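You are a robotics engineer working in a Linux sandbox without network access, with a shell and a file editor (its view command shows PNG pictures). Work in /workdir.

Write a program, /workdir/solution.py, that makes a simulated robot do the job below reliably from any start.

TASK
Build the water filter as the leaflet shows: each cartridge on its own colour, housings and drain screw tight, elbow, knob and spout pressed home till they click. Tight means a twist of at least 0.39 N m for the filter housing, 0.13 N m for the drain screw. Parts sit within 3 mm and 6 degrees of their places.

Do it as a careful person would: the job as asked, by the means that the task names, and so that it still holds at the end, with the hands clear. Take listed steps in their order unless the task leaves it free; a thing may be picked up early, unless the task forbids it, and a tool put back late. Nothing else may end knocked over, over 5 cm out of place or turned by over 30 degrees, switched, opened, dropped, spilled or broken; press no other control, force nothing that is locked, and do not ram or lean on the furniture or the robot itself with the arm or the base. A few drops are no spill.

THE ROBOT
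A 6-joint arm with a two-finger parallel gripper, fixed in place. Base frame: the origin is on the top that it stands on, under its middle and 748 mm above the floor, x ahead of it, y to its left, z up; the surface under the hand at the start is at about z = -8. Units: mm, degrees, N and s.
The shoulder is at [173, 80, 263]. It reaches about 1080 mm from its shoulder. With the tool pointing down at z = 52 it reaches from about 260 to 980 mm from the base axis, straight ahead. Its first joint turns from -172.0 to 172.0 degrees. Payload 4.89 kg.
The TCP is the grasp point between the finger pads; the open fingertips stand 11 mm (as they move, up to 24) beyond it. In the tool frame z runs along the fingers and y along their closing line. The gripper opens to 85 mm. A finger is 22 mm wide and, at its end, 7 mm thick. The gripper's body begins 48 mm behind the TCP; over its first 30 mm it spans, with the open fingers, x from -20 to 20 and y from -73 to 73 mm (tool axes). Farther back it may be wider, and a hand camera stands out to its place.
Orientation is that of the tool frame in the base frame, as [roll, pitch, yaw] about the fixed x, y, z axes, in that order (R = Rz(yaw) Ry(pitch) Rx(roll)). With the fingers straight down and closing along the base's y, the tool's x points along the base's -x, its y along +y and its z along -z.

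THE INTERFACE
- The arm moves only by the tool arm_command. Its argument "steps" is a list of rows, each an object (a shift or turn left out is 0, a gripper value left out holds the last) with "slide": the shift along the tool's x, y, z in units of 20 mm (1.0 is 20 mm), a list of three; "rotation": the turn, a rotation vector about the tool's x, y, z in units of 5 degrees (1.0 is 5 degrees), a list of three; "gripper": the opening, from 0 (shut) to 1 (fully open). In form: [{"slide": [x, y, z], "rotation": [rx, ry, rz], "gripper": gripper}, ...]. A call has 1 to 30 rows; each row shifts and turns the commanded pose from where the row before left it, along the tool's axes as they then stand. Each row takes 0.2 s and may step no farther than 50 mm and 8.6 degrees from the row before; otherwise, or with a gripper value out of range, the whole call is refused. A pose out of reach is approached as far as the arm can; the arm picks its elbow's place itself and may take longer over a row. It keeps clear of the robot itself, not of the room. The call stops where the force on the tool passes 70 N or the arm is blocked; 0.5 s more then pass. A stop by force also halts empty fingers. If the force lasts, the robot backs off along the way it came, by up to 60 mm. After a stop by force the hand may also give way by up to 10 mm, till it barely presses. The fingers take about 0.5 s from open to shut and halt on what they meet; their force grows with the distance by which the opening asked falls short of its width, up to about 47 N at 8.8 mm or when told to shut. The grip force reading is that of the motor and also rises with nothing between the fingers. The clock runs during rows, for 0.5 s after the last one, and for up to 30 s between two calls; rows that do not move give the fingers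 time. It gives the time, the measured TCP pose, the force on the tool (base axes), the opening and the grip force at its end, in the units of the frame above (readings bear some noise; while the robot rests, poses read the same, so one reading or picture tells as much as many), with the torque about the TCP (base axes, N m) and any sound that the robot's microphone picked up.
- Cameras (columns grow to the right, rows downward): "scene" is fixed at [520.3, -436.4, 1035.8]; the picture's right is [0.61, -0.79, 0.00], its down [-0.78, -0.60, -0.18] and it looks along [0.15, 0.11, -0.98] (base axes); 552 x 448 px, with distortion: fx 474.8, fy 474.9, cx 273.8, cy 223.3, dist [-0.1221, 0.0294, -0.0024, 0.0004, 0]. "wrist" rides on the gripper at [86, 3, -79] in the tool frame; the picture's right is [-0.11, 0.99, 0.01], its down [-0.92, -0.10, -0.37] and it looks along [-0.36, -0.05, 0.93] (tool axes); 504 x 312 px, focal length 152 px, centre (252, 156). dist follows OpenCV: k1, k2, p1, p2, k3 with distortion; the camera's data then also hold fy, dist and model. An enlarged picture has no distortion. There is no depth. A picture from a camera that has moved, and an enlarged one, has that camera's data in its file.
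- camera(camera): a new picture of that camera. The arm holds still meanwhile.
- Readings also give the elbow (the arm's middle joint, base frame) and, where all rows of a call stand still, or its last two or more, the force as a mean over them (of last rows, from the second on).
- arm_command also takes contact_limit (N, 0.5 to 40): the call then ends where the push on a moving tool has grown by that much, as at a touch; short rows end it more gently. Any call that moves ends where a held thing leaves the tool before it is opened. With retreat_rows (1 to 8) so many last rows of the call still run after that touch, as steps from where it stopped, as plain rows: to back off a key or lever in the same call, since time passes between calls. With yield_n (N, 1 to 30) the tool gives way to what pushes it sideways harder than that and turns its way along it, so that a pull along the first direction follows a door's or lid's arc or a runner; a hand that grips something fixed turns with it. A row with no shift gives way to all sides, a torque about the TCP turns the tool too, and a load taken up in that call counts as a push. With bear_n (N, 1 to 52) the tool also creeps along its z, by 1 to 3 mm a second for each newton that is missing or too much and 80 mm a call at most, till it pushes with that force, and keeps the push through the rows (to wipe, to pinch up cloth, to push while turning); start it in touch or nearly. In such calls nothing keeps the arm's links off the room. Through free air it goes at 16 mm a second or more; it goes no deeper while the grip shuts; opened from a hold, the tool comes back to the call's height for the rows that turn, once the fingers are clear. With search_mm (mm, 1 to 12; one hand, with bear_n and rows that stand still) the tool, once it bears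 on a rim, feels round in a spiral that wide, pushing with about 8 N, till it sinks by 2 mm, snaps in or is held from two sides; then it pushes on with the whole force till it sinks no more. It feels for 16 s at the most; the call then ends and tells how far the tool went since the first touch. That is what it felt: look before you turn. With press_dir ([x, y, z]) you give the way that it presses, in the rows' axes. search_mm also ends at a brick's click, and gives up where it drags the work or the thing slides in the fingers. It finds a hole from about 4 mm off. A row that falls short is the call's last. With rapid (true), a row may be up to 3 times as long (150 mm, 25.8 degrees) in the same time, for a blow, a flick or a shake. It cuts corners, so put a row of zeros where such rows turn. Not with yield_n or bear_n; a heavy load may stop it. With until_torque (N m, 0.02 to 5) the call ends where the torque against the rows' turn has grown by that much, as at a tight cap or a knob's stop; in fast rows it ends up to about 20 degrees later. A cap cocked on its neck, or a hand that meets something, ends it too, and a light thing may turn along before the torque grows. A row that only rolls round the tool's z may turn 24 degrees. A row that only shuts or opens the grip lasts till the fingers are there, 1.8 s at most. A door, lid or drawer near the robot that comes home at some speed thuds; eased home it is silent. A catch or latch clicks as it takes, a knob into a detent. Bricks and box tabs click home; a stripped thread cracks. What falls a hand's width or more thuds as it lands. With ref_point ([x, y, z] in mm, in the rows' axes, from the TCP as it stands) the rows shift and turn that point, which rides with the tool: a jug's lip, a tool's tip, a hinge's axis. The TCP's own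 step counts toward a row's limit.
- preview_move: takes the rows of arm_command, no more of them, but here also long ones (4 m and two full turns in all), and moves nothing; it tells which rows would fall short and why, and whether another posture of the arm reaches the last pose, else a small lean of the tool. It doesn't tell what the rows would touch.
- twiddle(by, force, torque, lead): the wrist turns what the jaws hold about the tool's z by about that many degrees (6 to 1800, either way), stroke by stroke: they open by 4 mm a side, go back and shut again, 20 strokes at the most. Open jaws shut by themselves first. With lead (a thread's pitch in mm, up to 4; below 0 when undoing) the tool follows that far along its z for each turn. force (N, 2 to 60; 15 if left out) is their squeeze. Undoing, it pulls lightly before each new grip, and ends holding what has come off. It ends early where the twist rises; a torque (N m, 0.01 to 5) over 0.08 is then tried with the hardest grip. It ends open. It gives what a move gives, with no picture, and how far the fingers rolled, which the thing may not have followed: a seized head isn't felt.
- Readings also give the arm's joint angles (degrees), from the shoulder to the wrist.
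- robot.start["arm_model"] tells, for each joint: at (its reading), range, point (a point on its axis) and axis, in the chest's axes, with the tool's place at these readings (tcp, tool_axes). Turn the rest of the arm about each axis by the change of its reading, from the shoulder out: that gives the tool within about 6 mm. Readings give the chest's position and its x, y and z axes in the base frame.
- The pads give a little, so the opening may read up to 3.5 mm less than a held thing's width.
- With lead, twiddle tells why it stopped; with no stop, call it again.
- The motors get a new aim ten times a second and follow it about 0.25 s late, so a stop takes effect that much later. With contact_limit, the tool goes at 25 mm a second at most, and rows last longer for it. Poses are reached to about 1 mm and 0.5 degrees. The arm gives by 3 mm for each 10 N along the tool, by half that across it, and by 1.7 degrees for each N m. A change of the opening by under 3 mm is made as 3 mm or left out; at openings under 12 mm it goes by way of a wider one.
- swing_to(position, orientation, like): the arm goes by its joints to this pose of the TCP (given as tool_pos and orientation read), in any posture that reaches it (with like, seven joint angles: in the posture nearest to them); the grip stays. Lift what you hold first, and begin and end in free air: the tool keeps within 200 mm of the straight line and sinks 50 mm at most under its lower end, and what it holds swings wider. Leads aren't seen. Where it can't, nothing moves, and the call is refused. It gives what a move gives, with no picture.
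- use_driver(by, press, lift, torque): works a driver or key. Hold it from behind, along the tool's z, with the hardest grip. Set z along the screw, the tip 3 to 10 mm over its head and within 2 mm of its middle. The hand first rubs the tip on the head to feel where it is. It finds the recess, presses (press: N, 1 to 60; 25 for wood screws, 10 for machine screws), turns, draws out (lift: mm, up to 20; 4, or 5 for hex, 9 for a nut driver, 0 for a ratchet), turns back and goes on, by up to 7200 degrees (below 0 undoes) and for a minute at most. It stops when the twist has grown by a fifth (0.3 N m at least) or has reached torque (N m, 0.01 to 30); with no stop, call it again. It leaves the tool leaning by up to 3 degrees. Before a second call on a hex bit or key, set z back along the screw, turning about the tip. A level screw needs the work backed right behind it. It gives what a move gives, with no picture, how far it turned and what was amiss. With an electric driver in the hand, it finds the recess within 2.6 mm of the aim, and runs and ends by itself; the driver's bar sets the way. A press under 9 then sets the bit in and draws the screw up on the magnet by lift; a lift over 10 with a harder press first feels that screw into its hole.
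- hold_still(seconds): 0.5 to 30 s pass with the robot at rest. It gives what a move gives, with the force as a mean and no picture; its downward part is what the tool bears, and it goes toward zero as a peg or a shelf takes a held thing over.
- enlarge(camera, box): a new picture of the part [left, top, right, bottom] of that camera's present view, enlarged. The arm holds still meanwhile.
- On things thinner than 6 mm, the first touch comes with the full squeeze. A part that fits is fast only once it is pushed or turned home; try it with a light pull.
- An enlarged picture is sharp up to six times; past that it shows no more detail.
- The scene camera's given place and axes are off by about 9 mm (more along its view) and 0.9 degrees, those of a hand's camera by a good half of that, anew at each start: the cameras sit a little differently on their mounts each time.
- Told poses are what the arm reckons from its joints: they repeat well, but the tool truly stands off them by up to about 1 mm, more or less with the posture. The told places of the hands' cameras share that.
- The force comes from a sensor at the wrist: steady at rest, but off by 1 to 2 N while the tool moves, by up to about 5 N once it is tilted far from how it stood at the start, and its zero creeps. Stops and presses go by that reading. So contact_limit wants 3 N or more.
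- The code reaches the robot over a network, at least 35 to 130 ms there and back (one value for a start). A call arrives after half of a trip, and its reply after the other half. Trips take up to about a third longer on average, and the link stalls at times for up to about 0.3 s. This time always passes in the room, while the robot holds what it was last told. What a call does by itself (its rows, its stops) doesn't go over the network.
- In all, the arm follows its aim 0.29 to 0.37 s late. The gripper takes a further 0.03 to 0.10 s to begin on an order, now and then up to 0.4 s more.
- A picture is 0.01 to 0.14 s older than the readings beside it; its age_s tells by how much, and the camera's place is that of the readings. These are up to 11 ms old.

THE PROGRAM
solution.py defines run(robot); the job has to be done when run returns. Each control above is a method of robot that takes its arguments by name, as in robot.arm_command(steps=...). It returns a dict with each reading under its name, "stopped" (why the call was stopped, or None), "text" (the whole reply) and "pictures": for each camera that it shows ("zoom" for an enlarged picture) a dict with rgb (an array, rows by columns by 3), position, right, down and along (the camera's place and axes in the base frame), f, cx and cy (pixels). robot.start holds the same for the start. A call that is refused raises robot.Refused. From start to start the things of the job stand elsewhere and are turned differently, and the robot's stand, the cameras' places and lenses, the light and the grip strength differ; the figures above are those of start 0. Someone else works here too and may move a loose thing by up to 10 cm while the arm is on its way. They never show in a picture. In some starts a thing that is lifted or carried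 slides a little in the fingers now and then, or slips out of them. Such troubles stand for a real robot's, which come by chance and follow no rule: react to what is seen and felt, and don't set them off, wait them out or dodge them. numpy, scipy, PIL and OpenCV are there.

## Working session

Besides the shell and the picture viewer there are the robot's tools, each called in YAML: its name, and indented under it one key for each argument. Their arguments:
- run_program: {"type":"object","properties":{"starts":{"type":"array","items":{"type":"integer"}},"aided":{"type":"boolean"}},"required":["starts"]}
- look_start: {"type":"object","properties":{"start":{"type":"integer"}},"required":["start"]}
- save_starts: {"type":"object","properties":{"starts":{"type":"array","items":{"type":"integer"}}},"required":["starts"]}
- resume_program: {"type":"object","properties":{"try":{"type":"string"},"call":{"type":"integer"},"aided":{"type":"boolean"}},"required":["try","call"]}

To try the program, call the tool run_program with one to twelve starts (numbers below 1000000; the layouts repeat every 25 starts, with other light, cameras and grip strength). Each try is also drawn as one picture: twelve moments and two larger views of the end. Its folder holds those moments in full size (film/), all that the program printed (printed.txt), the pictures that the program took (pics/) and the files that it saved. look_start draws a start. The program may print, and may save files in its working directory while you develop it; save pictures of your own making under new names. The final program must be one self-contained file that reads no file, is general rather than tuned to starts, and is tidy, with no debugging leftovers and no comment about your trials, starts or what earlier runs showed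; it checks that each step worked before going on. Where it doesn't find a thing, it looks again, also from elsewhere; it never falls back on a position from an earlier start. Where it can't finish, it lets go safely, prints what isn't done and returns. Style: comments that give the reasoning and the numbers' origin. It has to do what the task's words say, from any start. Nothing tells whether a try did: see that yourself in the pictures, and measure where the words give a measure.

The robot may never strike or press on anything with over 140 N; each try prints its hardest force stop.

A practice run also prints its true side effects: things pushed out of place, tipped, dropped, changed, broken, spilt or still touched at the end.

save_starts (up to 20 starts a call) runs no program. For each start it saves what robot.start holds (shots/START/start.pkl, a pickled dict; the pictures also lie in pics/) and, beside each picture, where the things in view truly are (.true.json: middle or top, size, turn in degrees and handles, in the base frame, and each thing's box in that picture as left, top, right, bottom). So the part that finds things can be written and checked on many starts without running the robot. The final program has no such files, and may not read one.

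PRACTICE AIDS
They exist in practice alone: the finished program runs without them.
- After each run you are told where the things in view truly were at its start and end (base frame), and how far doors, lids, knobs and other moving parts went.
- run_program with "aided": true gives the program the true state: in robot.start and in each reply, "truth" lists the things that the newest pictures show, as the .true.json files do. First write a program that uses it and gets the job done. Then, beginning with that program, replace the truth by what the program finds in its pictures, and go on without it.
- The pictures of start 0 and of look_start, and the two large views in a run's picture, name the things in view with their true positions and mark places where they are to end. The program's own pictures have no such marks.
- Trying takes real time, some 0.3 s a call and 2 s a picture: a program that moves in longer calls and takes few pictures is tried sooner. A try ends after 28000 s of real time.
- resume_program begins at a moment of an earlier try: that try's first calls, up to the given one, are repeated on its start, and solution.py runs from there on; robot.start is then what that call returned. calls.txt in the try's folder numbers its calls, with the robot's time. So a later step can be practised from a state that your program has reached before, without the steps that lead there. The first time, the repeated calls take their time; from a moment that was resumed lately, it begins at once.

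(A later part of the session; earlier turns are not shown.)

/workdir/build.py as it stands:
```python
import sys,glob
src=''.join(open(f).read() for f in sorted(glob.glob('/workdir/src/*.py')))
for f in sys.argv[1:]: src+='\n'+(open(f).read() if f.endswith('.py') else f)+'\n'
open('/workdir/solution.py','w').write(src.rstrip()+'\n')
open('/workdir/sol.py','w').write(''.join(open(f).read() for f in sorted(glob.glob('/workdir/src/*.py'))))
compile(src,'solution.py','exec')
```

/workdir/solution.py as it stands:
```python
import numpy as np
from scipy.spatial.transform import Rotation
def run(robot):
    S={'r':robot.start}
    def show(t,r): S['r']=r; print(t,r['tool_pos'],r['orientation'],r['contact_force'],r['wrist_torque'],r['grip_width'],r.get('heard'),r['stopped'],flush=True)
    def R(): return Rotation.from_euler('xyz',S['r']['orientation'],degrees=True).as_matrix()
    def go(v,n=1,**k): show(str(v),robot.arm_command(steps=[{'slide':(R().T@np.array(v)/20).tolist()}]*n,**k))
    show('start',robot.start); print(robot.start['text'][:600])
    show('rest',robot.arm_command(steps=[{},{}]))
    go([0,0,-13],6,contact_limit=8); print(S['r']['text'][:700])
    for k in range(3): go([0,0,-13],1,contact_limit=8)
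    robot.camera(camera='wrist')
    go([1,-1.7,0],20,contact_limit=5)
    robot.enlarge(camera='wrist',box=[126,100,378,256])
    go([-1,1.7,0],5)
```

```bash
cd /workdir && cat src/i_job.py; cat exp/dev.py
```

```text
# --------------------------------------------------------------------------------------------------
# The job.
# --------------------------------------------------------------------------------------------------

# The leaflet's steps 6 to 8: each fitting, its port, and its heading on the base.
FITTINGS = [(SCREW, PORTS[1], 0), (ELBOW, PORTS[0], 180), (KNOB, PORTS[2], 0), (SPOUT, PORTS[3], -90)]
# For each thread its pitch, and the twist to leave it at: well over the 0.39 and 0.13 N m asked.
THREADS = {HOUSING: (3.0, 0.56), SCREW: (1.75, 0.26)}
PUSH_FITS = (ELBOW, KNOB, SPOUT)


class Fitter(Scout):
    """Takes the parts to the base one by one and makes them fast."""

    def come_down(self, way):
        """Follow the way to its last pose, slowly enough to stop at a touch."""
        arm, goal = self.arm, way[-1]
        arm.unloaded()
        if arm.follow(way[:-1] + [goal.shifted(8 * unit(way[-2].p - goal.p))], contact_limit=8):
            arm.trim()
            arm.follow([goal], step=3, contact_limit=6)
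        if arm.stopped and dist(arm.pose.p, goal.p) > 3:
            raise Blocked('something is in the way')

    def reach_for(self, part, tool, opening):
        """Bring the hand to a pose at the part, following the part if it is a little off."""
        planner, planned = self.planner, part.pose
        way = planner.way_out(tool, opening, Obstacles(self.bench.obstacles()), planner.hover(part, planned))[1]
        self.travel(way[-1])
        if (self.sight_base() if part.seated else self.glance(part)) is False:
            raise Trouble('it is not where it was')
        if part.seated and part.kind in (SCREW, ELBOW, KNOB):
            self.glance(part, (1, 1, 0.3, 0.1, 0.1, 3))
        motion = part.pose @ planned.inverse()
        if abs(planned.z[2]) > 0.9 and part.kind.period < 360:
            motion = Pose(part.middle - planned @ part.shape.middle)
        if dist(motion @ tool.p, tool.p) > 6:
            raise Trouble('it has shifted')
        part.failed_grasps.append(tool)
        self.arm.grip(opening)
        self.come_down([motion @ pose for pose in way[::-1]])
        part.failed_grasps.pop()

    def take_hold(self, part, grasp):
        """Grip the part, and see how it sits in the jaws."""
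        arm, bench = self.arm, self.bench
        flip = part.pose.inverse() @ grasp.tool @ grasp.hold
        self.reach_for(part, grasp.tool, grasp.opening)
        arm.grip(0)
        note('  gripped', arm.opening, '%.1f' % grasp.width, arm.force, arm.squeeze)  # DEV
        part.pose = part.pose @ flip
        lean = 0.7 if abs(part.pose.z[2]) > 0.999 and part.kind is not SPOUT else 3
        # The pads give by up to 3.5 mm. While the part still rests on something its height is
        # known, so one view places it.
        if abs(arm.opening - grasp.width) > 3.5 or self.glance(part, (3, 3, 0.4, lean, lean, 8), 0.28) is False:
            part.failed_grasps.append(grasp.tool)
            arm.grip(grasp.opening - RELEASE)
            raise Trouble('the jaws missed it')
        bench.held, bench.hold = part, arm.pose.inverse() @ part.pose

    def lift(self, by):
        """Lift the held part free. No part weighs over 2 N, so a harder pull means that it is caught."""
        arm, part, start = self.arm, self.bench.held, self.arm.pose
        arm.shift(by * UP, contact_limit=6)
        self.keep_track()
        if arm.stopped and dist(arm.pose.p, start.p) < by - LIFT / 2:
            part.stuck = part.kind in THREADS and self.has_entered(part)
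            part.failed_grasps.append(start)
            arm.bear(1)
            self.keep_track()
            self.bench.held = None
            raise Trouble("it doesn't come up")

    def carry(self, *poses, **options):
        """Move the held part straight through the poses. False if that was stopped."""
        done = self.arm.follow([pose @ self.bench.hold.inverse() for pose in poses], **options)
        self.keep_track()
        return done

    def insert(self, part, goal):
        """Carry the held part over its seat and lower it into it, to the goal pose."""
        arm, bench, planner = self.arm, self.bench, self.planner
        on_base, depth = bench.base.inverse() @ goal, part.scale * (part.kind.entry - part.kind.rest)
        for _ in range(4):
            above = (bench.base @ on_base).shifted((depth + LIFT) * UP) @ bench.hold.inverse()
            self.travel(above)
            self.sight_hold()
            if not self.sight_seat(part):
                continue
            goal = bench.base @ on_base
            tool = goal @ bench.hold.inverse()
            if planner.least_gap(tool, planner.body(arm.opening + RELEASE), Obstacles(bench.obstacles(part))) < -2.5:
                raise Trouble('held like this, it leaves the hand no room')
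            if dist(tool.p[:2], above.p[:2]) < 10 and tool.angle_to(above) < 5 and self.lower(part, goal, depth):
                return
        raise Trouble("it won't go into its seat")

    def lower(self, part, goal, depth):
        """Lower the held part to the goal, feeling for the way where it catches. False if it stays caught."""
        arm, kind = self.arm, part.kind
        # A push fit stops short: at a knock it would click home, whichever way it faces.
        end = 1 if kind in PUSH_FITS else -kind.slack - 1

        def left():
            self.keep_track()
            return part.pose.p[2] - goal.p[2]

        for height in (12, 7, 3):
            arm.trim()
            if not self.carry(goal.shifted((depth + height) * UP), contact_limit=6):
                break
        note('  over', part.pose.p - goal.p)  # DEV
        for _ in range(3):
            # At 10 mm/s the arm's lag adds only some 10 N to a touch; down a tube it may go faster.
            for height, step in [(depth - 5, 2), (12, 5)] * int(depth > 20) + [(end, 2)]:
                if height < left() and not arm.shift((height - left()) * UP, step=step, contact_limit=4):
                    break
            caught = left()
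            note('  down', part.pose.p - goal.p, arm.force, arm.stopped and arm.stopped[:40])  # DEV
            if caught < 2.5 or kind is RING:
                break
            freed = any(left() < max(caught - 2, 2.5) for _ in self.coax(kind, caught))
            note('  searched', part.pose.p - goal.p, arm.force)  # DEV
            if left() < 2.5 or not freed:
                break
        if left() < kind.slack:
            return True
        self.lift(depth + LIFT - left())
        return False

    def coax(self, kind, height):
        """Try one way after another to get the held part past the edge that it has caught on at that height."""
        arm = self.arm
        if kind in PUSH_FITS:
            # Only the arm's spring pushes, with 13 N, so the part can't shoot home when it slips in.
            low = arm.aim.shifted((arm.pose.p[2] - arm.aim.p[2] - 4) * UP)
            for radius in (0, 1.5, 3):
                arm.follow([low] + [low.shifted(radius * spoke) for spoke in spokes(8) if radius] + [low], step=2)
                note('    wriggled', radius, arm.pose.p - low.p, arm.force)  # DEV
                arm.shift((arm.pose.p - arm.aim.p) * UP)
                yield
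        else:
            # A spiral with the housing already round its boss would drag the base along.
            for options in [{}] + [{'search_mm': 4}] * int(kind is not HOUSING or height > 20):
                arm.bear(7, **options)
                arm.bear(1)
                yield

    def set_down(self, goal):
        """Carry the held part to a pose on the table and lower it till it touches."""
        part = self.bench.held
        self.travel(goal.shifted(LIFT * UP) @ self.bench.hold.inverse())
        self.sight_hold()
        self.arm.trim()
        self.carry(goal.shifted(10 * UP), goal.shifted(-8 * UP), step=2, contact_limit=4)
        part.pose = part.pose.shifted((goal.p - part.pose.p) * UP)

    def let_go(self, part, opening):
        """Open the jaws that far and take the hand up and away from the part."""
        arm, planner = self.arm, self.planner
        opening = min(opening, FULL_OPENING)
        arm.grip(opening)
        arm.unloaded()
        self.bench.held = None
        height = planner.hover(part, part.pose) if part.pose else CLUTTER
        cost, way = planner.way_out(arm.pose, opening, Obstacles(self.bench.obstacles()), height)
        note('  slow way out') if cost == np.inf else 0  # DEV
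        arm.follow(way[1:] + [FULL_OPENING], **({'contact_limit': 12} if cost == np.inf else {}))

    def transfer(self, part, move):
        """Make one move with the part, into its seat or aside."""
        note('  plan az %.0f tilt %.0f -> az %.0f tilt %.0f cost %.0f %.0f' % (heading(move.grasp.tool.y) + 90, np.degrees(np.arcsin(move.grasp.tool.x[2])), heading((move.goal @ move.grasp.hold.inverse()).y) + 90, np.degrees(np.arcsin((move.goal @ move.grasp.hold.inverse()).x[2])), move.grasp.cost, move.cost), move.goal.p)  # DEV
        self.take_hold(part, move.grasp)
        self.lift(LIFT)
        if self.over_seat(part, move.goal):
            self.insert(part, move.goal)
        else:
            self.set_down(move.goal)
        self.let_go(part, self.arm.opening + RELEASE)

    def over_seat(self, part, pose, within=10):
        return part.at is not None and pose is not None and dist(pose.p[:2], self.bench.seat(part, 0).p[:2]) < within

    def has_entered(self, part):
        return self.over_seat(part, part.pose, 30) and part.pose.p[2] < self.bench.seat(part, part.kind.entry).p[2] + 5

    def locate(self, part):
        """See where the part is, and whether that is in its seat and the right way round."""
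        bench, kind = self.bench, part.kind

        def settle():
            height = kind.home if part.fast or kind is RING else kind.rest
            part.pose = Pose(bench.on_base(part.at, height), turn(UP * heading(part.pose.x)))

        expected = self.over_seat(part, part.pose, 30) and abs(part.pose.z[2]) > 0.8
        if expected:
            settle()
        if not (expected and self.glance(part, SEATED) and self.sits(part)):
            if expected:
                # Work on the part may have dragged the base.
                self.sight_base()
                settle()
            if part.fast or part.stuck:
                self.inspect(part)
            else:
                part.seated = False
                self.find(part)
        part.seated = part.fast or part.stuck or part.at is not None and self.sits(part)
        if part.seated:
            part.proud = part.middle[2] - (bench.seat(part, kind.home) @ part.shape.middle)[2]
            note('  proud %.1f' % part.proud)  # DEV
            if kind is not RING:
                settle()

    def sits(self, part):
        kind, seat = part.kind, self.bench.seat(part, part.kind.home if part.fast else part.kind.rest)
        off = seat.local(part.middle) - part.shape.middle
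        lean = angle_between(part.pose.z * np.sign(part.pose.z[2]) if kind.two_ended else part.pose.z, UP)
        yaw = heading(seat.R.T @ part.pose.x) if kind.period == 360 else 0
        note('  sits', off, 'lean %.1f yaw %.1f' % (lean, yaw))  # DEV
        if kind is RING:
            return np.hypot(*off[:2]) < 5 and lean < 30
        foot = off if kind.two_ended else seat.local(part.pose.p)
        return np.hypot(*foot[:2]) < 3 and off[2] < kind.slack and lean < 6 and abs(yaw) < 3.5

    def tamp(self, part):
        """Push a ring that hangs on its boss down, with a fingertip on either side of the boss."""
        arm, bench = self.arm, self.bench
        opening = 2 * BOSS_RADIUS * bench.scale + 2.5
        tips = bench.on_base(part.at, PLATE_TOP + 5)
        poses = self.planner.rolls(tips + tip_length(opening) * UP, opening, Obstacles(bench.obstacles(part)))
        # The jaws close along the ring's slope, so that one finger meets its highest point.
        tool = max(poses, key=lambda pose: abs(pose.y @ unit(part.pose.z * (1, 1, 0))) - pose.angle_to(arm.pose) / 900)
        self.reach_for(part, tool.shifted(28 * UP), opening)
        arm.shift(-30 * UP, step=3, contact_limit=8)
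        note('  tamped', arm.pose.p - tool.p, arm.force)  # DEV
        arm.shift(3 * UP)
        self.let_go(part, opening + 3)

    def screw_down(self, part):
        """Turn the part down its thread stroke by stroke, and tighten it."""
        arm, bench, kind = self.arm, self.bench, part.kind
        pitch, twist = THREADS[kind]
        _, height, width, _ = kind.grips[0]
        width, opening = width * part.scale, width * part.scale + 8
        lowest = bench.on_base(part.at, kind.home + height - GRIP_DEPTH) + tip_length(width) * UP
        poses = self.planner.rolls(lowest, opening, Obstacles(bench.obstacles(part)))
        stroke = 5 * (len(poses) - 1)
        note('  stroke', stroke)  # DEV
        if stroke < 15:
            raise Trouble('no room to turn it')
        self.reach_for(part, poses[0].shifted(part.scale * (kind.rest - kind.home) * UP), opening)
        first, idle = arm.q[5], arm.torque[2]

        def regrip(closed):
            arm.unloaded()
            back = arm.screwing(first - arm.q[5])[:-1] + [Pose(arm.pose.p, poses[0].R)] * 2
            arm.follow([opening] + back + [closed], swing=22)

        # A light grip slips at the thread's end, before the base turns or the thread strips.
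        light, needed, turned = width - 1.8, 360 * part.scale * (kind.rest - kind.home) / pitch, 0.0
        arm.grip(light)
        for _ in range(int(2 * needed / stroke) + 3):
            advance = min(pitch * stroke / 360, arm.pose.p[2] - lowest[2])
            swing = 5 if kind is HOUSING and turned + stroke > 0.7 * needed else 15
            arm.follow(arm.screwing(stroke, advance), swing=swing, until_torque=twist / 3)
            turned += arm.q[5] - first
            note('  turned %.0f' % turned, arm.pose.p - lowest, arm.force, arm.torque[2], arm.opening, arm.squeeze, arm.stopped and arm.stopped[:40]) if kind is HOUSING or arm.stopped or turned % 360 < stroke else 0  # DEV
            if arm.stopped or arm.torque[2] > idle + twist / 3:
                regrip(0)
                part.fast = self.tighten(idle + twist, min(0.7 * stroke, 40), 12 * (kind is HOUSING))
                if part.fast:
                    break
            regrip(light)
        self.let_go(part, opening)

    def tighten(self, twist, room, weight):
        """Turn on in small steps till the twist, read between them, is that high."""
        arm = self.arm
        # Leaning on the part holds the base against the twist; the arm gives 3 mm for 10 N.
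        lean = 0.3 * weight * UP
        arm.shift(-lean)
        for _ in range(int(room / 2)):
            arm.follow(arm.screwing(2))
            note('    twist', arm.q[5], arm.torque[2], arm.force)  # DEV
            if arm.torque[2] > twist:
                return True
        arm.shift(lean)
        return False

    def press_home(self, part):
        """Press the part down till it clicks: the spout by its pipe, the others with the shut fingertips."""
        arm, planner, others = self.arm, self.planner, self.bench.obstacles(part)
        if part.kind is SPOUT:
            grasp = next(planner.picks(part, part.pose, planner.grasps(part, part.pose, SPOUT.grips[:1]), others), None)
            if grasp is None:
                raise Trouble('no way to grip it')
            self.take_hold(part, grasp)
            # Its hook's weight makes it lean in its port.
            arm.unloaded()
            self.carry(self.bench.seat(part, SPOUT.rest))
        else:
            poses = planner.rolls(part.pose @ ((2 * part.shape.middle[2] + tip_length(0)) * UP), 0, Obstacles(others))
            self.reach_for(part, poses[len(poses) // 2].shifted(5 * UP), 0)
            arm.shift(-10 * UP, step=2, contact_limit=4)
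        # A push fit takes up to 49 N; the last pushes add to the 52 N that bearing gives at most.
        start = arm.pose
        for force in (10, 25, 40, 52, 52, None, None, None):
            if force:
                arm.bear(force)
            else:
                arm.shift(-1.5 * UP)
            note('  press', force, arm.pose.p, arm.force, arm.heard)  # DEV
            part.fast = 'snap' in arm.heard or 'click' in arm.heard
            if part.fast or dist(arm.pose.p, start.p) > 10:
                break
        arm.bear(1)
        self.let_go(part, arm.opening + STRADDLE * (part.kind is SPOUT))

    def recover(self, part, trouble):
        """Free the hand, and see how things stand now."""
        arm, bench = self.arm, self.bench
        arm.rest()
        if bench.held and arm.opening > 2 and not self.has_entered(part):
            goal = self.planner.way_to_unload(part, Grasp(arm.pose, arm.pose @ bench.hold, arm.opening, 0))
            if goal:
                self.set_down(goal)
            else:
                self.carry(part.pose.shifted(-400 * UP), contact_limit=4)
        if arm.opening < FULL_OPENING - 3 or isinstance(trouble, Blocked):
            self.let_go(part, arm.opening + RELEASE)
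        if isinstance(trouble, Blocked):
            near = [other for other in bench.parts if other is not part and other.pose and not other.seated
                    and dist(other.middle[:2], arm.pose.p[:2]) < 200]
            self.sight_base()
            for other in near:
                self.find(other)
        self.locate(part)

    def work_on(self, part, step):
        """Repeat the step, which tells when there is no more to do, and get over any trouble. False if it fails."""
        trouble, troubles = None, []
        for _ in range(14):
            try:
                if trouble or not part.pose:
                    self.recover(part, trouble)
                    trouble = None
                if step(part):
                    return True
                self.locate(part)
            except Trouble as new:
                print(f'{part.kind.name}: {new}')
                trouble = new
                troubles.append(str(new))
                if troubles.count(str(new)) == 5:
                    break
        return False

    def install(self, part):
        kind = part.kind
        if not part.seated:
            self.arm.heard = ''
            self.transfer(part, self.planner.next_move(part))
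        elif kind in THREADS and not part.fast:
            self.screw_down(part)
        elif kind in PUSH_FITS and not part.fast:
            self.press_home(part)
        elif kind is RING and part.proud > 1.5:
            self.tamp(part)
        else:
            return part.proud < min(kind.slack, 5)
        return False

    def move_clear(self, part):
        moves = self.planner.moves_aside(part) if self.planner.hemmed_in(part) else []
        if moves:
            self.transfer(part, moves[0])
        return not moves

    def steps(self):
        """The leaflet's steps: each kind of part, its place on the base and its heading there."""
        bench = self.bench
        # The hand mostly comes from the robot's side, so the farthest boss is served first.
        order = np.argsort([-np.linalg.norm(bench.on_base(at, 0)) for at in BOSSES])
        return [(row[boss], BOSSES[boss], 0) for row in ([RING] * 3, [TUBE] * 3, bench.discs, [HOUSING] * 3)
                for boss in order] + FITTINGS

    def build(self):
        """Take the steps in their order. Gives the names of the parts that are left."""
        bench, steps = self.bench, self.steps()
        for number, (kind, at, facing) in enumerate(steps):
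            loose = [part for part in bench.parts if part.at is None]
            # While only the rings are on, the hand still gets at what lies close by the base.
            for part in loose if number == 3 else ():
                if part.kind not in (TUBE, SPOUT):
                    self.work_on(part, self.move_clear)
            part = min((part for part in loose if part.kind is kind), key=self.planner.pick_cost)
            part.at, part.facing = at, facing
            note('PART', number, part.kind.name, part.at[0])  # DEV
            if not self.work_on(part, self.install):
                return [kind.name for kind, _, _ in steps[number:]]
        return []

    def stand_back(self):
        """Set down what may still be held, and take the open hand well clear."""
        arm, part = self.arm, self.bench.held
        arm.unloaded()
        if part:
            arm.shift(-400 * UP, contact_limit=4)
            part.pose = arm.pose @ self.bench.hold
            self.let_go(part, arm.opening + RELEASE)
        bearing = heading(arm.pose.p)
        try:
            self.travel(Pose(520 * level(bearing) + OVERVIEW_HEIGHT * UP, tool_axes(bearing + 180)))
        except Trouble as trouble:
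            print(f'The hand stays where it is: {trouble}')


def run(robot):
    fitter = Fitter(robot)
    try:
        fitter.survey()
        left = fitter.build()
        print('Not done: ' + ', '.join(left) if left else 'The water filter is built.')
    except Trouble as trouble:
        print(f'Nothing is done: {trouble}')
    fitter.stand_back()
import time as _time, traceback as _tb, pickle as _pk, sys as _sys
np.set_printoptions(precision=1, suppress=True, linewidth=200)
_S = dict(t=0.0, truth=[], calls=0)
_N = open('notes.txt', 'w'); _print = print
def note(*a): _print('%.0f #%d' % (_S['t'], _S['calls']), *a, file=_N, flush=True)
def print(*a): note('PRINT', *a); _print(*[str(x)[:90] for x in a], flush=True)
class _Robot:
    def __init__(s, r): s.r, s.start, s.Refused = r, r.start, r.Refused
    def __getattr__(s, name):
        def call(**k):
            r = getattr(s.r, name)(**k); _S['calls'] += 1
            _S['t'] = r.get('time', _S['t'])
            if r.get('truth'): _S['truth'] = r['truth'] + _S['truth'][:30]
            if r.get('heard'): note('    HEARD', r['heard'])
            if r.get('stopped') and not any(w in k for w in ('contact_limit', 'until_torque')): note('    STOP', r['stopped'][:150])
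            return r
        return call
_NAMES = {'white cartridge': 'sediment', 'black cartridge': 'carbon', 'orange cartridge': 'resin', 'knob': 'flow knob', 'base': 'filter base'}
def _true(part, pose=None):
    pose = pose or part.pose
    pts = pose @ part.shape.skin; mid = pose @ part.shape.middle
    T = [t for t in _S['truth'] if _NAMES.get(part.kind.name, part.kind.name) in t['name']]
    if not T: return ''
    t = min(T, key=lambda t: round(dist(t['centre'], mid) / 30))
    return 'TRUE%s tilt %s' % (np.array(t['centre']) - mid, t['tilt'])
def _final(f, robot):
    "judge the end state from the truth (aided only)"
    T = robot.camera(camera='scene').get('truth') or []
    T += robot.camera(camera='wrist').get('truth') or []
    B = [t for t in T if t['name'] == 'filter base']
    for t in T if B else ():
        off = turn(-UP * B[0]['yaw']) @ (np.array(t['centre']) - B[0]['centre']) / f.bench.scale + 21 * UP
        if np.hypot(*off[:2]) < 140: note('FINAL', t['name'], off, 'turn %.0f' % wrap(t['yaw'] - B[0]['yaw']), 'tilt', t.get('tilt'))
_run = run
def run(robot):
    log = []; old = Camera.tiles
    def tiles(s, low, high, zoom):
        _S['truth'] = []; first = _S['calls'] + 1
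        sh = old(s, low, high, zoom); sh.number = len(log)
        log.append((sh.image.shape[0] // 312, sh.image.shape[1] // 504, s.arm.pose.p, s.arm.pose.R, s.arm.opening)); return sh
    Camera.tiles = tiles
    me = []; init = Fitter.__init__
    def _init(s, r): init(s, r); me.append(s)
    Fitter.__init__ = _init
    states = []
    def spy(name):
        f = getattr(Fitter, name)
        def g(s, *a, **k):
            b = s.bench; P = lambda p: p and (p.p, p.R); B = lambda x: x and (x.pose.p, x.pose.R, x.half)
            conv = lambda v: ('part', b.parts.index(v)) if v in b.parts else ('pose', P(v)) if isinstance(v, Pose) else ('shots', [x.number for x in v]) if isinstance(v, list) and v and isinstance(v[0], Shot) else ('v', v if type(v) in (int, float, tuple, str) else None)
            states.append(dict(name=name, call=_S['calls'], shot=len(log), args=[conv(v) for v in a], base=P(b.base), scale=b.scale, table=b.table, white=b.white, walls=[B(x) for x in b.walls], centre=b.centre, rack=B(b.rack), ridge=B(b.ridge), boards=[B(x) for x in b.boards],
                               parts=[(p.kind.name, P(p.pose), p.at, p.facing, p.seated, p.fast) for p in b.parts], tool=P(s.arm.pose), held=b.held and b.parts.index(b.held), hold=P(b.hold), q=s.arm.q, opening=s.arm.opening))
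            return f(s, *a, **k)
        setattr(Fitter, name, g)
    for name in ('transfer', 'match', 'sight_hold', 'sight_base', 'install', 'find', 'screw_down', 'press_home'): spy(name)
    try: _run(_Robot(robot)); _final(me[0], robot)
    except Exception: _tb.print_exc(file=_sys.stdout); raise
    finally:
        s = me[0]; note('END cpu %.0f' % _time.process_time())
        _pk.dump(dict(log=log, states=states, lens=(s.camera.lens.p, s.camera.lens.R), cal=(s.bench.base.p, s.bench.base.R, s.bench.scale, s.camera.correction)), open('log.pkl', 'wb'))
```

```bash
cd /workdir && python3 build.py exp/dev.py && grep -n "PART\|PRINT" runs/022_start211/notes.txt | cut -c1-120 | head -80
```

```text
17:36 #57 PART 0 seal ring 76.0
31:94 #76 PART 1 seal ring 0.0
45:124 #95 PART 2 seal ring -76.0
59:154 #114 PART 3 core tube 76.0
73:182 #133 PART 4 core tube 0.0
87:210 #152 PART 5 core tube -76.0
101:240 #173 PART 6 orange cartridge 76.0
115:273 #194 PART 7 black cartridge 0.0
129:306 #216 PART 8 white cartridge -76.0
143:337 #238 PART 9 housing 76.0
166:434 #280 PART 10 housing 0.0
195:537 #344 PRINT housing: it won't go into its seat
226:679 #414 PART 11 housing -76.0
262:820 #500 PRINT housing: it won't go into its seat
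296:960 #579 PRINT housing: it won't go into its seat
305:998 #599 PRINT housing: it doesn't come up
333:1106 #649 PART 12 drain screw -38.0
378:1436 #809 PART 13 elbow -100.0
385:1459 #818 PRINT elbow: it has slipped out of the jaws
418:1550 #875 PART 14 knob 38.0
441:1600 #907 PART 15 spout 100.0
446:1615 #917 PRINT spout: it doesn't come up
484:1713 #983 PRINT spout: it won't go into its seat
508:1814 #1040 PRINT spout: the jaws missed it
528:1993 #1133 PRINT spout: it is nowhere to be seen
534:2059 #1183 PRINT spout: no way to grip it
553:2213 #1271 PRINT spout: it is nowhere to be seen
560:2280 #1323 PRINT spout: stopped in row 8: the force on the tool passed its limit at 74 N (the readings are from afte
582:2510 #1429 PRINT spout: it is nowhere to be seen
592:2620 #1488 PRINT spout: it is nowhere to be seen
602:2726 #1546 PRINT spout: it is nowhere to be seen
603:2726 #1546 PRINT Not done: spout
```

```bash
cd /workdir && cat exp/rp.py exp/t7.py exp/mc.py exp/t8.py
```

```text
"replay: R=Run('018_start0'); f,args,shots=R.at(call,name) rebuilds the Fitter at a logged call; draw(shot,[(shape,pose,colour)])"
import sys; sys.path+=['.','exp']
from data import *
import types,sol,builtins
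from montage import montage
np.set_printoptions(precision=1,suppress=True,linewidth=200)
sol.note=lambda *a:print(*a); sol._true=lambda *a:''
class Run:
    def __init__(s,name):
        s.d=glob.glob('/workdir/runs/'+name)[0]; s.L=pickle.load(open(s.d+'/log.pkl','rb')); s.F=files(s.d); s.lens=Pose(*s.L['lens'])
        s.first=np.r_[0,np.cumsum([r*c for r,c,*_ in s.L['log']])]; s.states=s.L['states']; s.st=int(s.d.split('start')[-1].split('_')[0])
    def shot(s,n):
        rows,cols,tp,tR,w=s.L['log'][n]; F=iter(s.F[s.first[n]:])
        sh=Shot(mosaic([[pic(next(F)) for i in range(cols)] for j in range(rows)]),carried(Pose(tp,tR),hand_spheres(w,s.lens)),s.L['cal'][3]); sh.tool=Pose(tp,tR); return sh
    def at(s,call,name=None):
        return s.build(min((x for x in s.states if name in (None,x['name'])),key=lambda x:abs(x['call']-call)))
    def build(s,x):
        f=Fitter(types.SimpleNamespace(start=pickle.load(open('shots/%d/start.pkl'%(s.st%25),'rb')))); b=f.bench
        f.camera.lens=f.planner.lens=s.lens
        P=lambda p:p and Pose(*p); B=lambda v:v and Box(-v[2],v[2],Pose(v[0],v[1]))
        b.base,b.scale,b.table,b.white,b.walls,b.rack,b.ridge,b.boards=P(x['base']),x['scale'],x['table'],x['white'],[B(v) for v in x.get('walls',[])],B(x['rack']),B(x['ridge']),[B(v) for v in x['boards']]
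        b.centre=P(s.states[0]['base']).p
        for name,pose,at,facing,seated,fast in x['parts']:
            p=Part([k for k,_ in KIT if k.name==name][0],b.scale,P(pose)); p.at,p.facing,p.seated,p.fast=at,facing,seated,fast; b.parts.append(p)
        f.arm.pose=f.arm.aim=P(x['tool']); f.arm.q=x['q']; f.arm.opening=x['opening']
        if x.get('held') is not None: b.held,b.hold=b.parts[x['held']],P(x['hold'])
        args=[b.parts[v] if t=='part' else P(v) if t=='pose' else [s.shot(n) for n in v] if t=='shots' else v for t,v in x['args']]
        n=iter(range(x['shot'],9999)); f.camera.look=lambda *a,**k:s.shot(next(n))
        return f,args,x
def draw(shot,items,solids=(),size=620,crop=None,gain=1.3):
    im=np.clip(shot.rgb[...,::-1]*gain,0,255).astype('u1'); lo=np.zeros(2)
    if crop is not None:
        px=shot.project(crop); lo=np.clip(px.min(0)-25,0,None).astype(int); hi=(px.max(0)+25).astype(int); im=im[lo[1]:hi[1],lo[0]:hi[0]]
    k=size/max(im.shape); im=cv2.resize(im,None,fx=k,fy=k,interpolation=cv2.INTER_CUBIC)
    for (shape,pose),c in zip(items,[(0,255,0),(255,0,255),(0,255,255),(255,255,0)]*9):
        for u in (shot.project(shot.outline(shape,pose,7*shot.pixel_size(pose@shape.middle)/k,solids)[0])-lo+0.5)*k-0.5: cv2.circle(im,tuple((u*16).astype(int)),12,c,-1,cv2.LINE_AA,4)
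    return im
import sys,time; sys.path+=['.','exp']
from data import *
import types
np.set_printoptions(precision=0,suppress=True)
import sol; sol.note=lambda *a:0
def setup(st):
    b=pickle.load(open('tmp/bench%s.pkl'%st,'rb')); start=pickle.load(open('shots/%d/start.pkl'%(st%25),'rb'))
    for p in b.parts: p.kind=[k for k,_ in KIT if k.name==p.kind.name][0]
    f=Fitter(types.SimpleNamespace(start=start)); f.bench=f.planner.bench=b
    b.discs=[CARTRIDGES[int(at[0]/76)+1] for at in BOSSES]; b.centre=b.base.p; b.held=None;
    return f
desc=lambda t:'%.0f/%.0f'%(wrap(heading(t.y)+90-heading(t.p)-180),np.degrees(np.arcsin(t.x[2])))
def dry(f):
    b=f.bench; out=[]; t0=time.time(); T=[t0]
    def transfer(part,m):
        g,goal=m.grasp,m.goal; line='|%s %s>%s c%.0f/%.0f'%(part.kind.name.split()[-1][:4],desc(g.tool),desc(goal@g.hold.inverse()),g.cost,m.cost)
        try: f.planner.route(g.tool.shifted(20*UP),goal.shifted((20+part.scale*(part.kind.entry-part.kind.rest))*UP)@g.hold.inverse(),f.planner.body(g.width,g.hold@part.shape.skin),Obstacles(b.obstacles(part)))
        except Trouble: line+=' NOROUTE'
        part.pose=goal
        if not f.over_seat(part,goal): line+=' (table)'
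        if time.time()-T[0]>4: line+=' %.0fs'%(time.time()-T[0])
        T[0]=time.time()
        if m.cost>25 or line.count(' ')>2 or part.kind in (ELBOW,): out.append(line)
    def locate(part):
        part.seated=part.fast=part.at is not None and f.sits(part); part.proud=0
        if part.seated: part.pose=b.seat(part,part.kind.home)
    def recover(part,t): raise SystemExit(part.kind.name+' FAIL '+str(t))
    f.transfer,f.locate,f.recover=transfer,locate,recover
    try: out.append(str(f.build()))
    except SystemExit as e: out.append(str(e))
    return ' '.join(out)+' total %.0fs'%(time.time()-t0)
def one(st): return '%d: '%st+dry(setup(st))
if __name__=='__main__':
    from multiprocessing import Pool
    STARTS=list(range(200,212))+[214,215,217,222]
    for l in Pool(2).imap(one,[int(a) for a in sys.argv[1:]] or STARTS): print(l,flush=True)
"Monte Carlo of drops: is there a grasp?  cases saved to tmp/mc.pkl"
from t7 import *
def stage(st,number):
    f=setup(st); b=f.bench
    for k,(kind,at,facing) in enumerate(f.steps()[:number+1]):
        p=[p for p in b.parts if p.kind is kind and p.at is None][0]; p.at,p.facing=at,facing
        if k<number: p.pose=b.seat(p,kind.home); p.seated=True
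    return f,p
def sample_drop(f,p,rng):
    b=f.bench; S=b.solids(p)+b.walls
    def gap(pose):
        pts=pose@p.shape.skin; pts=pts[pts[:,2]>pts[:,2].min()+1.5]
        return min(s.distance(pts).min() for s in S if dist(s.middle,pts[0])<s.reach+200)
    while 1:
        c=p.middle+rng.choice([0,0,rng.random(),1])*(b.seat(p,0).p-p.middle)+rng.normal(0,35,3); c[2]=b.floor_at(c)
        R=p.rests(); r=R[rng.integers(min(len(R),3))]
        if p.kind in (TUBE,HOUSING,*CARTRIDGES): r=R[1]
        pose=Pose(c,turn(UP*rng.uniform(0,360)))@r.shifted(-(r@p.shape.middle)*(1,1,0))
        if gap(pose)>0.2: break
    if abs(pose.z[2])<0.3 and p.kind.period<360 and c[2]==b.table:
        d=cross(pose.z,UP)*rng.choice([-1,1])
        for k in range(int(rng.exponential(40))):
            if gap(pose.shifted(d))<0: break
            pose=pose.shifted(d)
    return pose,gap(pose)
if __name__=='__main__':
    rng=np.random.default_rng(1); C=[]
    for k in range(320):
        st=int(rng.choice(list(range(200,212))+[214,215,217,222])); n=k%16; f,p=stage(st,n); p.pose,g=sample_drop(f,p,rng); t=time.time()
        try: c=f.planner.next_move(p).cost
        except Trouble: c=np.inf
        C.append((st,n,p.pose.p,p.pose.R,g,c)); print(st,n,p.kind.name,'%.1f %.0f %.0fs'%(g,c,time.time()-t),flush=True); pickle.dump(C,open('tmp/mc.pkl','wb'))
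from t7 import *
np.set_printoptions(precision=1,suppress=True)
def why(f,tool,opening,solids):
    q=f.planner.kinematics.joints(tool)
    if q is None: return (-999,'unreach')
    B=f.planner.body(opening); S=np.r_[carried(tool,B),f.planner.kinematics.bulk(q)[0]+(0,0,0,10)]
    D=np.array([s.distance(S[:,:3])-S[:,3] for s in solids]); i,j=np.unravel_index(D.argmin(),D.shape)
    return round(D.min(),1),type(solids[i]).__name__,str(f.bench.base.local(solids[i].middle)),str(B[j]) if j<len(B) else 'arm'
if __name__=='__main__':
  f=setup(202); b=f.bench; parts=f.steps()
  for p in parts[:14]: p.pose=b.seat(p,p.kind.home)
  p=parts[14]; print('knob',b.base.local(p.middle),b.base.R.T@p.pose.z,b.scale,[round(t.distance(p.pose@p.shape.skin).min(),1) for t in b.tops()])
  for r in sorted([(why(f,g.tool,g.opening,b.obstacles()),desc(g.tool),round(g.width)) for g in f.planner.grasps(p,p.pose,p.kind.grips)],reverse=True)[:8:2]: print(r)
  f=setup(203); b=f.bench; parts=f.steps()
  for p in parts[:13]: p.pose=b.seat(p,p.kind.home)
  p=parts[13]; G=b.seat(p,29.6)@(24.5*b.scale*UP); print('elbow',G,b.scale,[b.base.local(x.pose@(x.half*(0,-1,-1))) for x in b.boards])
  for tilt in (-40,-30,30,40,50):
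    print(tilt,sorted([(why(f,Pose(G-tool_axes(az,tilt)[:,2]*18,tool_axes(az,tilt)),43,b.obstacles(p)),round(wrap(az-heading(b.base.x)))) for az in range(0,360,10)],reverse=True)[:2])
```

```bash
cd /workdir && sed -n 166,332p runs/022_start211/notes.txt | cut -c1-190
```

```text
434 #280 PART 10 housing 0.0
434 #280   plan az 208 tilt -40 -> az 225 tilt 50 cost 10 14 [ 776.6 -187.7   42. ]
441 #282   match housing 1 0.47 [-1.1 -0.9  0.4] 0.1 TRUE[ 0.5 -0.2 -0.9] tilt 90
450 #286   gripped 61.2 60.9 [ 1.9 -0.9 -3.2] 62.8
450 #287   match housing 1 0.51 [ 2.8 -2.  -0.1] 3.0 TRUE[-1.3  1.7 -0.8] tilt 90
458 #291   in hand 0.52 0.53 aside 0.8 [ 0.2 -0.1  0.1] [ 0.1 -0.4  0.4] TRUE[-3.   0.6 -0.5] tilt 3 TRUE[-3.   0.8 -0.6] tilt 3
458 #292   base 0.49 [ 0.4  0.3 -0. ] 0.08 [ 754.7 -205.1   -5.3]
458 #293   guide 0.00 [0. 0. 0.]
461 #296   over [  0.2  -0.4 101.4]
469 #299   down [0.3 0.3 5.6] [-1.5  3.4  6.7] stopped in row 6: the force on the tool 
472 #301   searched [0.3 0.4 9.5] [-1.1  3.3  3.9]
478 #305   in hand 0.43 0.48 aside 2.1 [-3.3  0.1  1.9] [ 0.  -0.2  0.1] TRUE[-1.7  1.6 -6.2] tilt 3 TRUE[-2.   0.9 -2.4] tilt 3
478 #306   base 0.46 [-0.1  0.2 -0. ] 0.00 [ 754.5 -204.9   -5.3]
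478 #307   guide 0.00 [0. 0. 0.]
482 #310   over [  0.2  -0.  101.7]
489 #313   down [ 0.3  0.1 11.8] [-1.1  3.   6.6] stopped in row 3: the force on the tool 
492 #315   searched [ 0.3  0.2 15.7] [-0.9  3.3  4.2]
498 #319   in hand 0.41 0.44 aside 1.8 [-2.7 -0.   1.4] [ 0.  -0.1  0. ] TRUE[-2.2  0.9 -6.4] tilt 3 TRUE[-2.5  0.3 -3.4] tilt 3
498 #320   base 0.50 [ 0.1 -0.2 -0. ] 0.06 [ 754.7 -205.    -5.3]
498 #321   guide 0.00 [0. 0. 0.]
502 #324   over [  0.1   0.3 101.8]
509 #327   down [ 0.1  0.3 11.7] [-0.6  2.5  7.3] stopped in row 3: the force on the tool 
512 #329   searched [ 0.6  0.9 16.3] [-0.4  2.7  4.6]
518 #333   in hand 0.42 0.39 aside 2.0 [-3.3  0.1  1.9] [ 0.1 -0.4  0.2] TRUE[-1.8  1.6 -6.7] tilt 3 TRUE[-2.  1. -3.] tilt 3
518 #334   base 0.46 [ 0.1  0.1 -0. ] 0.05 [ 754.7 -205.    -5.3]
518 #335   guide 0.00 [0. 0. 0.]
522 #338   over [  0.    0.2 101.8]
529 #341   down [-0.1  0.  11.8] [-1.6  3.1  7. ] stopped in row 3: the force on the tool 
532 #343   searched [-0.   0.1 15.4] [-0.9  2.9  4.4]
537 #344 PRINT housing: it won't go into its seat
542 #347   tight [ 777.6 -214.2  291.3]
548 #351   in hand 0.40 0.85 aside 31.5 [15.8 -0.1 -0.1] [ 0.2 15.9  2. ] TRUE[ 2.9 -6.1  0.4] tilt 89 TRUE[  3.8 -18.2  10.5] tilt 89
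564 #359   match housing 2 0.18 [-1.4 -0.4  0.3] 0.9 TRUE[-18.8 -43.4  -1.9] tilt 90
572 #366   candidate housing 0.55 [ 476.2 -370.3   25.1] 0.0023631065991830884
579 #371   match housing 2 0.54 [-0.7 -0.  -0.6] 0.6 TRUE[-0.5  0.3 -0.6] tilt 90
579 #371   sits [ -43.2 -350.3  -83.7] lean 90.0 yaw 0.0
579 #371   plan az 87 tilt -40 -> az 225 tilt 50 cost 10 14 [ 777.2 -187.3   42. ]
584 #373   match housing 1 0.61 [ 0.6 -0.7  0.1] 0.7 TRUE[-1.1  1.  -0.7] tilt 90
593 #377   gripped 61.2 60.9 [-0.4  3.6  4.7] 61.9
593 #378   match housing 1 0.49 [ 1.1  0.  -0.1] 0.7 TRUE[-2.2 -0.1 -0.6] tilt 90
603 #381   tight [ 780.4 -196.3  285.3]
605 #384   in hand 0.53 0.48 aside 1.2 [ 0.1 -0.3  0.5] [ 0.1 -0.6  0.4] TRUE[ 0.5 -2.6  0.5] tilt 1 TRUE[ 0.6 -2.   0.8] tilt 1
605 #385   base 0.49 [-0.1 -0.6 -0. ] 0.04 [ 754.7 -205.5   -5.3]
605 #386   guide 0.00 [0. 0. 0.]
608 #389   over [  0.3  -0.4 102.1]
617 #392   down [-1.2  0.6 -0.1] [-1.   4.5  4.3] stopped in row 9: the force on the tool 
620 #395   match housing 1 0.51 [-0.7 -0.5  4.4] 0.7 TRUE[-0.5  0.4 -6.6] tilt 0
620 #395   sits [ 0.  -0.9  4.4] lean 0.7 yaw 0.0
620 #395   sits [ 0.  -0.9  4.4] lean 0.7 yaw 0.0
620 #395   proud 13.8
620 #395   stroke 330
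621 #396   tight [ 779.5 -184.6  209.5]
626 #398   base 0.63 [-0.4  0.1  0. ] 0.13 [ 754.3 -205.4   -5.3]
638 #403   turned 330 [-0.1  0.5  6.7] [-0.3  0.   1.5] 0.03 40.7 18.5 None
650 #405   turned 660 [-0.4  0.3  4. ] [ 0.4 -0.1  1.2] -0.03 40.7 17.3 None
668 #408   turned 914 [-0.4  0.3  3.7] [-0.5  0.8  1.6] -0.46 40.7 19.3 stopped in row 23: the torque grew by th
675 #411     twist -165.3 0.67 [-2.  -0.2  6.9]
679 #414   match housing 1 0.58 [ 0.6 -0.5  1.3] 0.1 TRUE[-1.4 -0.7 -2.2] tilt 0
679 #414   sits [0.8 0.1 1.3] lean 0.1 yaw 0.0
679 #414   proud 1.3
679 #414 PART 11 housing -76.0
679 #414   plan az 188 tilt 10 -> az 135 tilt 10 cost 4 39 [ 541.6 -377.1   25.8]
690 #417   match housing 1 0.58 [-0.1  2.   0.2] 0.3 TRUE[-0.5 -0.6 -0.9] tilt 90
699 #421   gripped 61.2 60.9 [ 0.  -0.7  2.1] 62.3
699 #423   match housing 1 0.56 [-1.3  0.   0.7] 1.1 TRUE[ 0.7  0.4 -1.6] tilt 90
706 #427   in hand 0.55 0.54 aside 0.3 [ 0.1  0.1 -0.2] [ 0.   0.2 -0.1] TRUE[-0.1 -1.6 -1.7] tilt 92 TRUE[-0.1 -1.8 -1.9] tilt 92
717 #436   match housing 2 0.55 [ 0.5 -1.9  0.5] 0.8 TRUE[-0.7 -0.5 -1.1] tilt 90
717 #436   sits [  30.7 -310.3  -82.1] lean 89.4 yaw 0.0
717 #436   plan az 135 tilt -40 -> az 225 tilt 49 cost 10 13 [ 720.  -115.9   42. ]
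722 #438   match housing 1 0.57 [-1.1  1.1  0.4] 0.4 TRUE[ 0.4 -1.6 -1.6] tilt 90
731 #442   gripped 61.2 60.9 [0.5 2.6 3.5] 62.1
731 #443   match housing 1 0.48 [-2.1  0.3 -0.3] 0.5 TRUE[ 3.4 -2.  -2.2] tilt 90
739 #447   in hand 0.49 0.57 aside 1.0 [0.7 0.3 0.3] [-0.   0.  -0.2] TRUE[-3.  -1.2 -3.5] tilt 1 TRUE[-2.3 -0.8 -3.9] tilt 1
739 #448   base 0.62 [-0.2  0.6  0. ] 0.28 [ 754.1 -204.8   -5.3]
739 #449   guide 0.00 [0. 0. 0.]
742 #452   over [ -0.7   0.5 102.2]
750 #455   down [-1.5  0.1  8.2] [-1.   3.7  7.1] stopped in row 4: the force on the tool 
753 #457   searched [-1.3  0.2 12.2] [-0.7  3.5  5.1]
759 #461   in hand 0.49 0.53 aside 1.4 [0.9 0.1 0.6] [0.1 0.2 0.4] TRUE[-2.8 -0.4 -3.1] tilt 1 TRUE[-2.   0.3 -3.4] tilt 1
759 #462   base 0.62 [-0.3 -0.   0. ] 0.01 [ 753.8 -204.8   -5.3]
759 #463   guide 0.00 [0. 0. 0.]
763 #466   over [ -0.1   0.5 101.9]
770 #469   down [-0.7  0.6  8. ] [-1.1  3.9  6.5] stopped in row 4: the force on the tool 
773 #471   searched [-1.   0.5 11.7] [-0.9  4.1  4.9]
780 #475   in hand 0.50 0.61 aside 1.3 [0.8 0.  0.7] [-0.   0.2 -0. ] TRUE[-3.2 -0.7 -3.6] tilt 1 TRUE[-2.4  0.  -3.8] tilt 1
780 #476   base 0.63 [ 0.2 -0.2  0. ] 0.05 [ 754.  -205.1   -5.3]
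780 #477   guide 0.00 [0. 0. 0.]
783 #480   over [  0.2   0.4 102.2]
791 #483   down [ 0.1 -1.5  6.4] [0.  3.8 5.3] stopped in row 6: the force on the tool 
794 #485   searched [-0.7 -0.9 10.7] [-0.6  3.8  4.8]
800 #489   in hand 0.60 0.58 aside 0.5 [ 0.2 -0.   0.2] [0.1 0.  0.3] TRUE[-2.5 -0.7 -4.1] tilt 1 TRUE[-2.4 -0.4 -4.1] tilt 1
800 #490   base 0.61 [-0.1  0.1  0. ] 0.05 [ 753.8 -205.    -5.3]
800 #491   guide 0.00 [0. 0. 0.]
804 #494   over [ -0.1  -0.5 102.9]
812 #497   down [ 1.  -1.5  4.7] [1.4 2.1 3.6] stopped in row 7: the force on the tool 
815 #499   searched [-0.2  0.2 10.3] [-0.3  3.5  4.5]
820 #500 PRINT housing: it won't go into its seat
829 #504   in hand 0.53 0.59 aside 0.8 [-0.2  0.4 -0.5] [-0.  -0.1  0. ] TRUE[ 3.  -1.6 -1. ] tilt 91 TRUE[ 2.9 -2.  -1.5] tilt 91
842 #511   match housing 2 0.54 [ 3.7 -1.4  0.7] 1.7 TRUE[-0.  -0.9 -2.6] tilt 90
842 #511   sits [  30.3 -307.2  -81.6] lean 88.2 yaw 0.0
842 #511   plan az 135 tilt -40 -> az 225 tilt 48 cost 9 13 [ 719.  -115.7   42. ]
847 #513   match housing 1 0.57 [-1.2  1.7  0.2] 0.2 TRUE[ 1.2 -2.6 -2.8] tilt 90
855 #517   gripped 61.2 60.9 [1.9 2.1 1.4] 62.0
855 #518   match housing 1 0.62 [-2.5  1.8 -0. ] 1.8 TRUE[ 3.7 -4.4 -2.8] tilt 90
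864 #522   in hand 0.52 0.61 aside 1.3 [-1.3 -0.1  1.1] [ 0.1 -0.7  0.4] TRUE[-3.  -3.7 -4.9] tilt 2 TRUE[-3.1 -3.7 -3.2] tilt 2
864 #523   base 0.61 [-0.   0.1  0. ] 0.06 [ 753.8 -205.    -5.3]
864 #524   guide 0.00 [0. 0. 0.]
867 #527   over [ -0.8   0.2 102.2]
868 #528   down [ -0.6   0.6 100.4] [-0.8  3.4  6.7] stopped in row 4: the force on the tool 
888 #532   searched [ 2.5 -2.1 27.9] [-0.5  3.4  4.6]
891 #534   down [ 2.5 -2.1  7.6] [-0.5  3.6  6.9] stopped in row 5: the force on the tool 
894 #536   searched [ 3.1 -2.3 11.8] [-0.4  3.6  4.6]
900 #540   in hand 0.63 0.63 aside 3.1 [0.2 0.1 1.7] [-0.1  1.2 -0.5] TRUE[-3.6 -3.7 -2.7] tilt 3 TRUE[-2.5 -2.8 -1.8] tilt 3
900 #541   base 0.62 [ 0.  -0.2  0. ] 0.01 [ 753.9 -205.2   -5.3]
900 #542   guide 0.00 [0. 0. 0.]
904 #545   over [  0.4  -0.7 102. ]
911 #548   down [1.4 0.3 8.1] [-0.9  3.9  7.1] stopped in row 5: the force on the tool 
914 #550   searched [ 1.4  0.3 11.8] [-0.2  3.8  4.7]
920 #554   in hand 0.59 0.63 aside 4.3 [0.3 0.1 2.2] [-0.1  1.8 -0.6] TRUE[-3.5 -3.5 -2.7] tilt 3 TRUE[-2.1 -2.4 -1.5] tilt 3
920 #555   base 0.64 [-0.   0.2  0. ] 0.04 [ 753.9 -204.9   -5.3]
920 #556   guide 0.00 [0. 0. 0.]
924 #559   over [ -0.7  -0.5 102.6]
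932 #562   down [0.7 0.7 8.1] [0.9 4.1 7.1] stopped in row 5: the force on the tool 
934 #564   searched [ 0.5  0.5 11.7] [1.1 4.2 4.4]
941 #568   in hand 0.55 0.51 aside 1.4 [ 2.1 -0.  -1.2] [-0.   0.4 -0. ] TRUE[-2.3 -2.8 -4.7] tilt 2 TRUE[-2.  -2.4 -7.1] tilt 2
941 #569   base 0.62 [0.  0.1 0. ] 0.02 [ 753.9 -204.8   -5.3]
941 #570   guide 0.00 [0. 0. 0.]
944 #573   over [ -0.3  -0.5 102.5]
952 #576   down [-0.1  0.6  9.2] [-0.6  4.1  7. ] stopped in row 4: the force on the tool 
955 #578   searched [-0.2  0.  13.5] [-0.3  4.1  4.6]
960 #579 PRINT housing: it won't go into its seat
968 #583   in hand 0.56 0.62 aside 2.1 [ 1.3  0.1 -0.6] [-0.1  1.1 -0.4] TRUE[ 2.5 -2.7 -3.3] tilt 91 TRUE[ 3.4 -3.7 -2.8] tilt 91
981 #590   rival 0.46 0.63 [ 3.2 -2.6 -3. ]
981 #590   match housing 2 0.63 [ 6.  -4.  -0.6] 1.1 TRUE[-2.1 -0.6 -0.2] tilt 90
981 #590   sits [  34.8 -307.   -83. ] lean 90.2 yaw 0.0
981 #590   plan az 136 tilt -40 -> az 225 tilt 50 cost 10 13 [ 719.  -115.5   42. ]
987 #592   match housing 1 0.53 [-1.3  0.4  0.2] 0.2 TRUE[-0.8 -1.  -0.4] tilt 90
996 #596   gripped 61.2 60.9 [2.4 2.1 2.9] 62.8
996 #597   match housing 1 0.47 [ 1.2 -0.5 -0.1] 0.8 TRUE[-1.  -0.4 -1.4] tilt 90
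998 #599 PRINT housing: it doesn't come up
1009 #606   match housing 2 0.65 [ 0.4  0.  -0.8] 0.7 TRUE[-1.3 -0.6 -0.5] tilt 90
1009 #606   sits [  35.  -306.8  -83.7] lean 90.1 yaw 0.0
1009 #606   plan az 136 tilt -40 -> az 225 tilt 50 cost 16 19 [ 719.  -115.5   42. ]
1014 #608   match housing 1 0.46 [-0.5  0.1  0.2] 0.3 TRUE[-0.8 -0.7 -0.7] tilt 90
1023 #612   gripped 61.2 60.9 [1.2 3.  0.8] 61.4
1023 #613   match housing 1 0.41 [ 1.5 -3.4 -0. ] 1.6 TRUE[-1.3  2.7 -0.7] tilt 90
1031 #617   in hand 0.45 0.44 aside 3.2 [ 0.8 -0.1  1.6] [0.1 1.1 0.3] TRUE[-1.7  0.7  3.6] tilt 2 TRUE[-0.5  2.   4. ] tilt 2
1031 #618   base 0.50 [ 0.1 -0.1  0. ] 0.03 [ 753.9 -205.    -5.3]
1031 #619   guide 0.00 [0. 0. 0.]
1035 #622   over [ -1.1  -1.  101.7]
1043 #625   down [-0.1 -1.5  2.1] [-1.1  4.1  7.4] stopped in row 8: the force on the tool 
1046 #628   match housing 1 0.58 [-0.2 -0.7  1.9] 1.3 TRUE[ 1.  -0.6 -4.1] tilt 0
1046 #628   sits [ 0.5 -0.7  1.9] lean 1.3 yaw 0.0
1046 #628   sits [ 0.5 -0.7  1.9] lean 1.3 yaw 0.0
1046 #628   proud 11.2
1046 #628   stroke 330
1052 #630   base 0.55 [ 0.5 -1.1 -0. ] 0.66 [ 754.4 -206.1   -5.3]
1064 #635   turned 330 [ 1.1 -0.3  6.8] [0.4 0.6 1.7] 0.03 40.7 17.5 None
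1076 #637   turned 660 [ 1.3 -0.2  3.9] [ 0.5 -0.1  1. ] -0.05 40.7 17.4 None
1093 #640   turned 899 [ 1.1 -0.6  3.8] [-0.9 -0.5  0.9] -0.11 40.3 16.1 stopped in row 20: the torque grew by th
1100 #643     twist -164.0 0.14 [-2.9  1.2  9.5]
1101 #644     twist -162.3 0.23 [-2.7  0.8 10.3]
1102 #645     twist -160.6 0.38 [-3.1  0.6  9.6]
1103 #646     twist -158.9 0.71 [-3.   0.3  9.8]
1106 #649   match housing 1 0.58 [ 0.2 -0.6 -0.6] 1.4 TRUE[-0.9  0.  -0.2] tilt 0
1106 #649   sits [ 0.7 -0.3 -0.6] lean 1.4 yaw 0.0
1106 #649   proud -0.6
```

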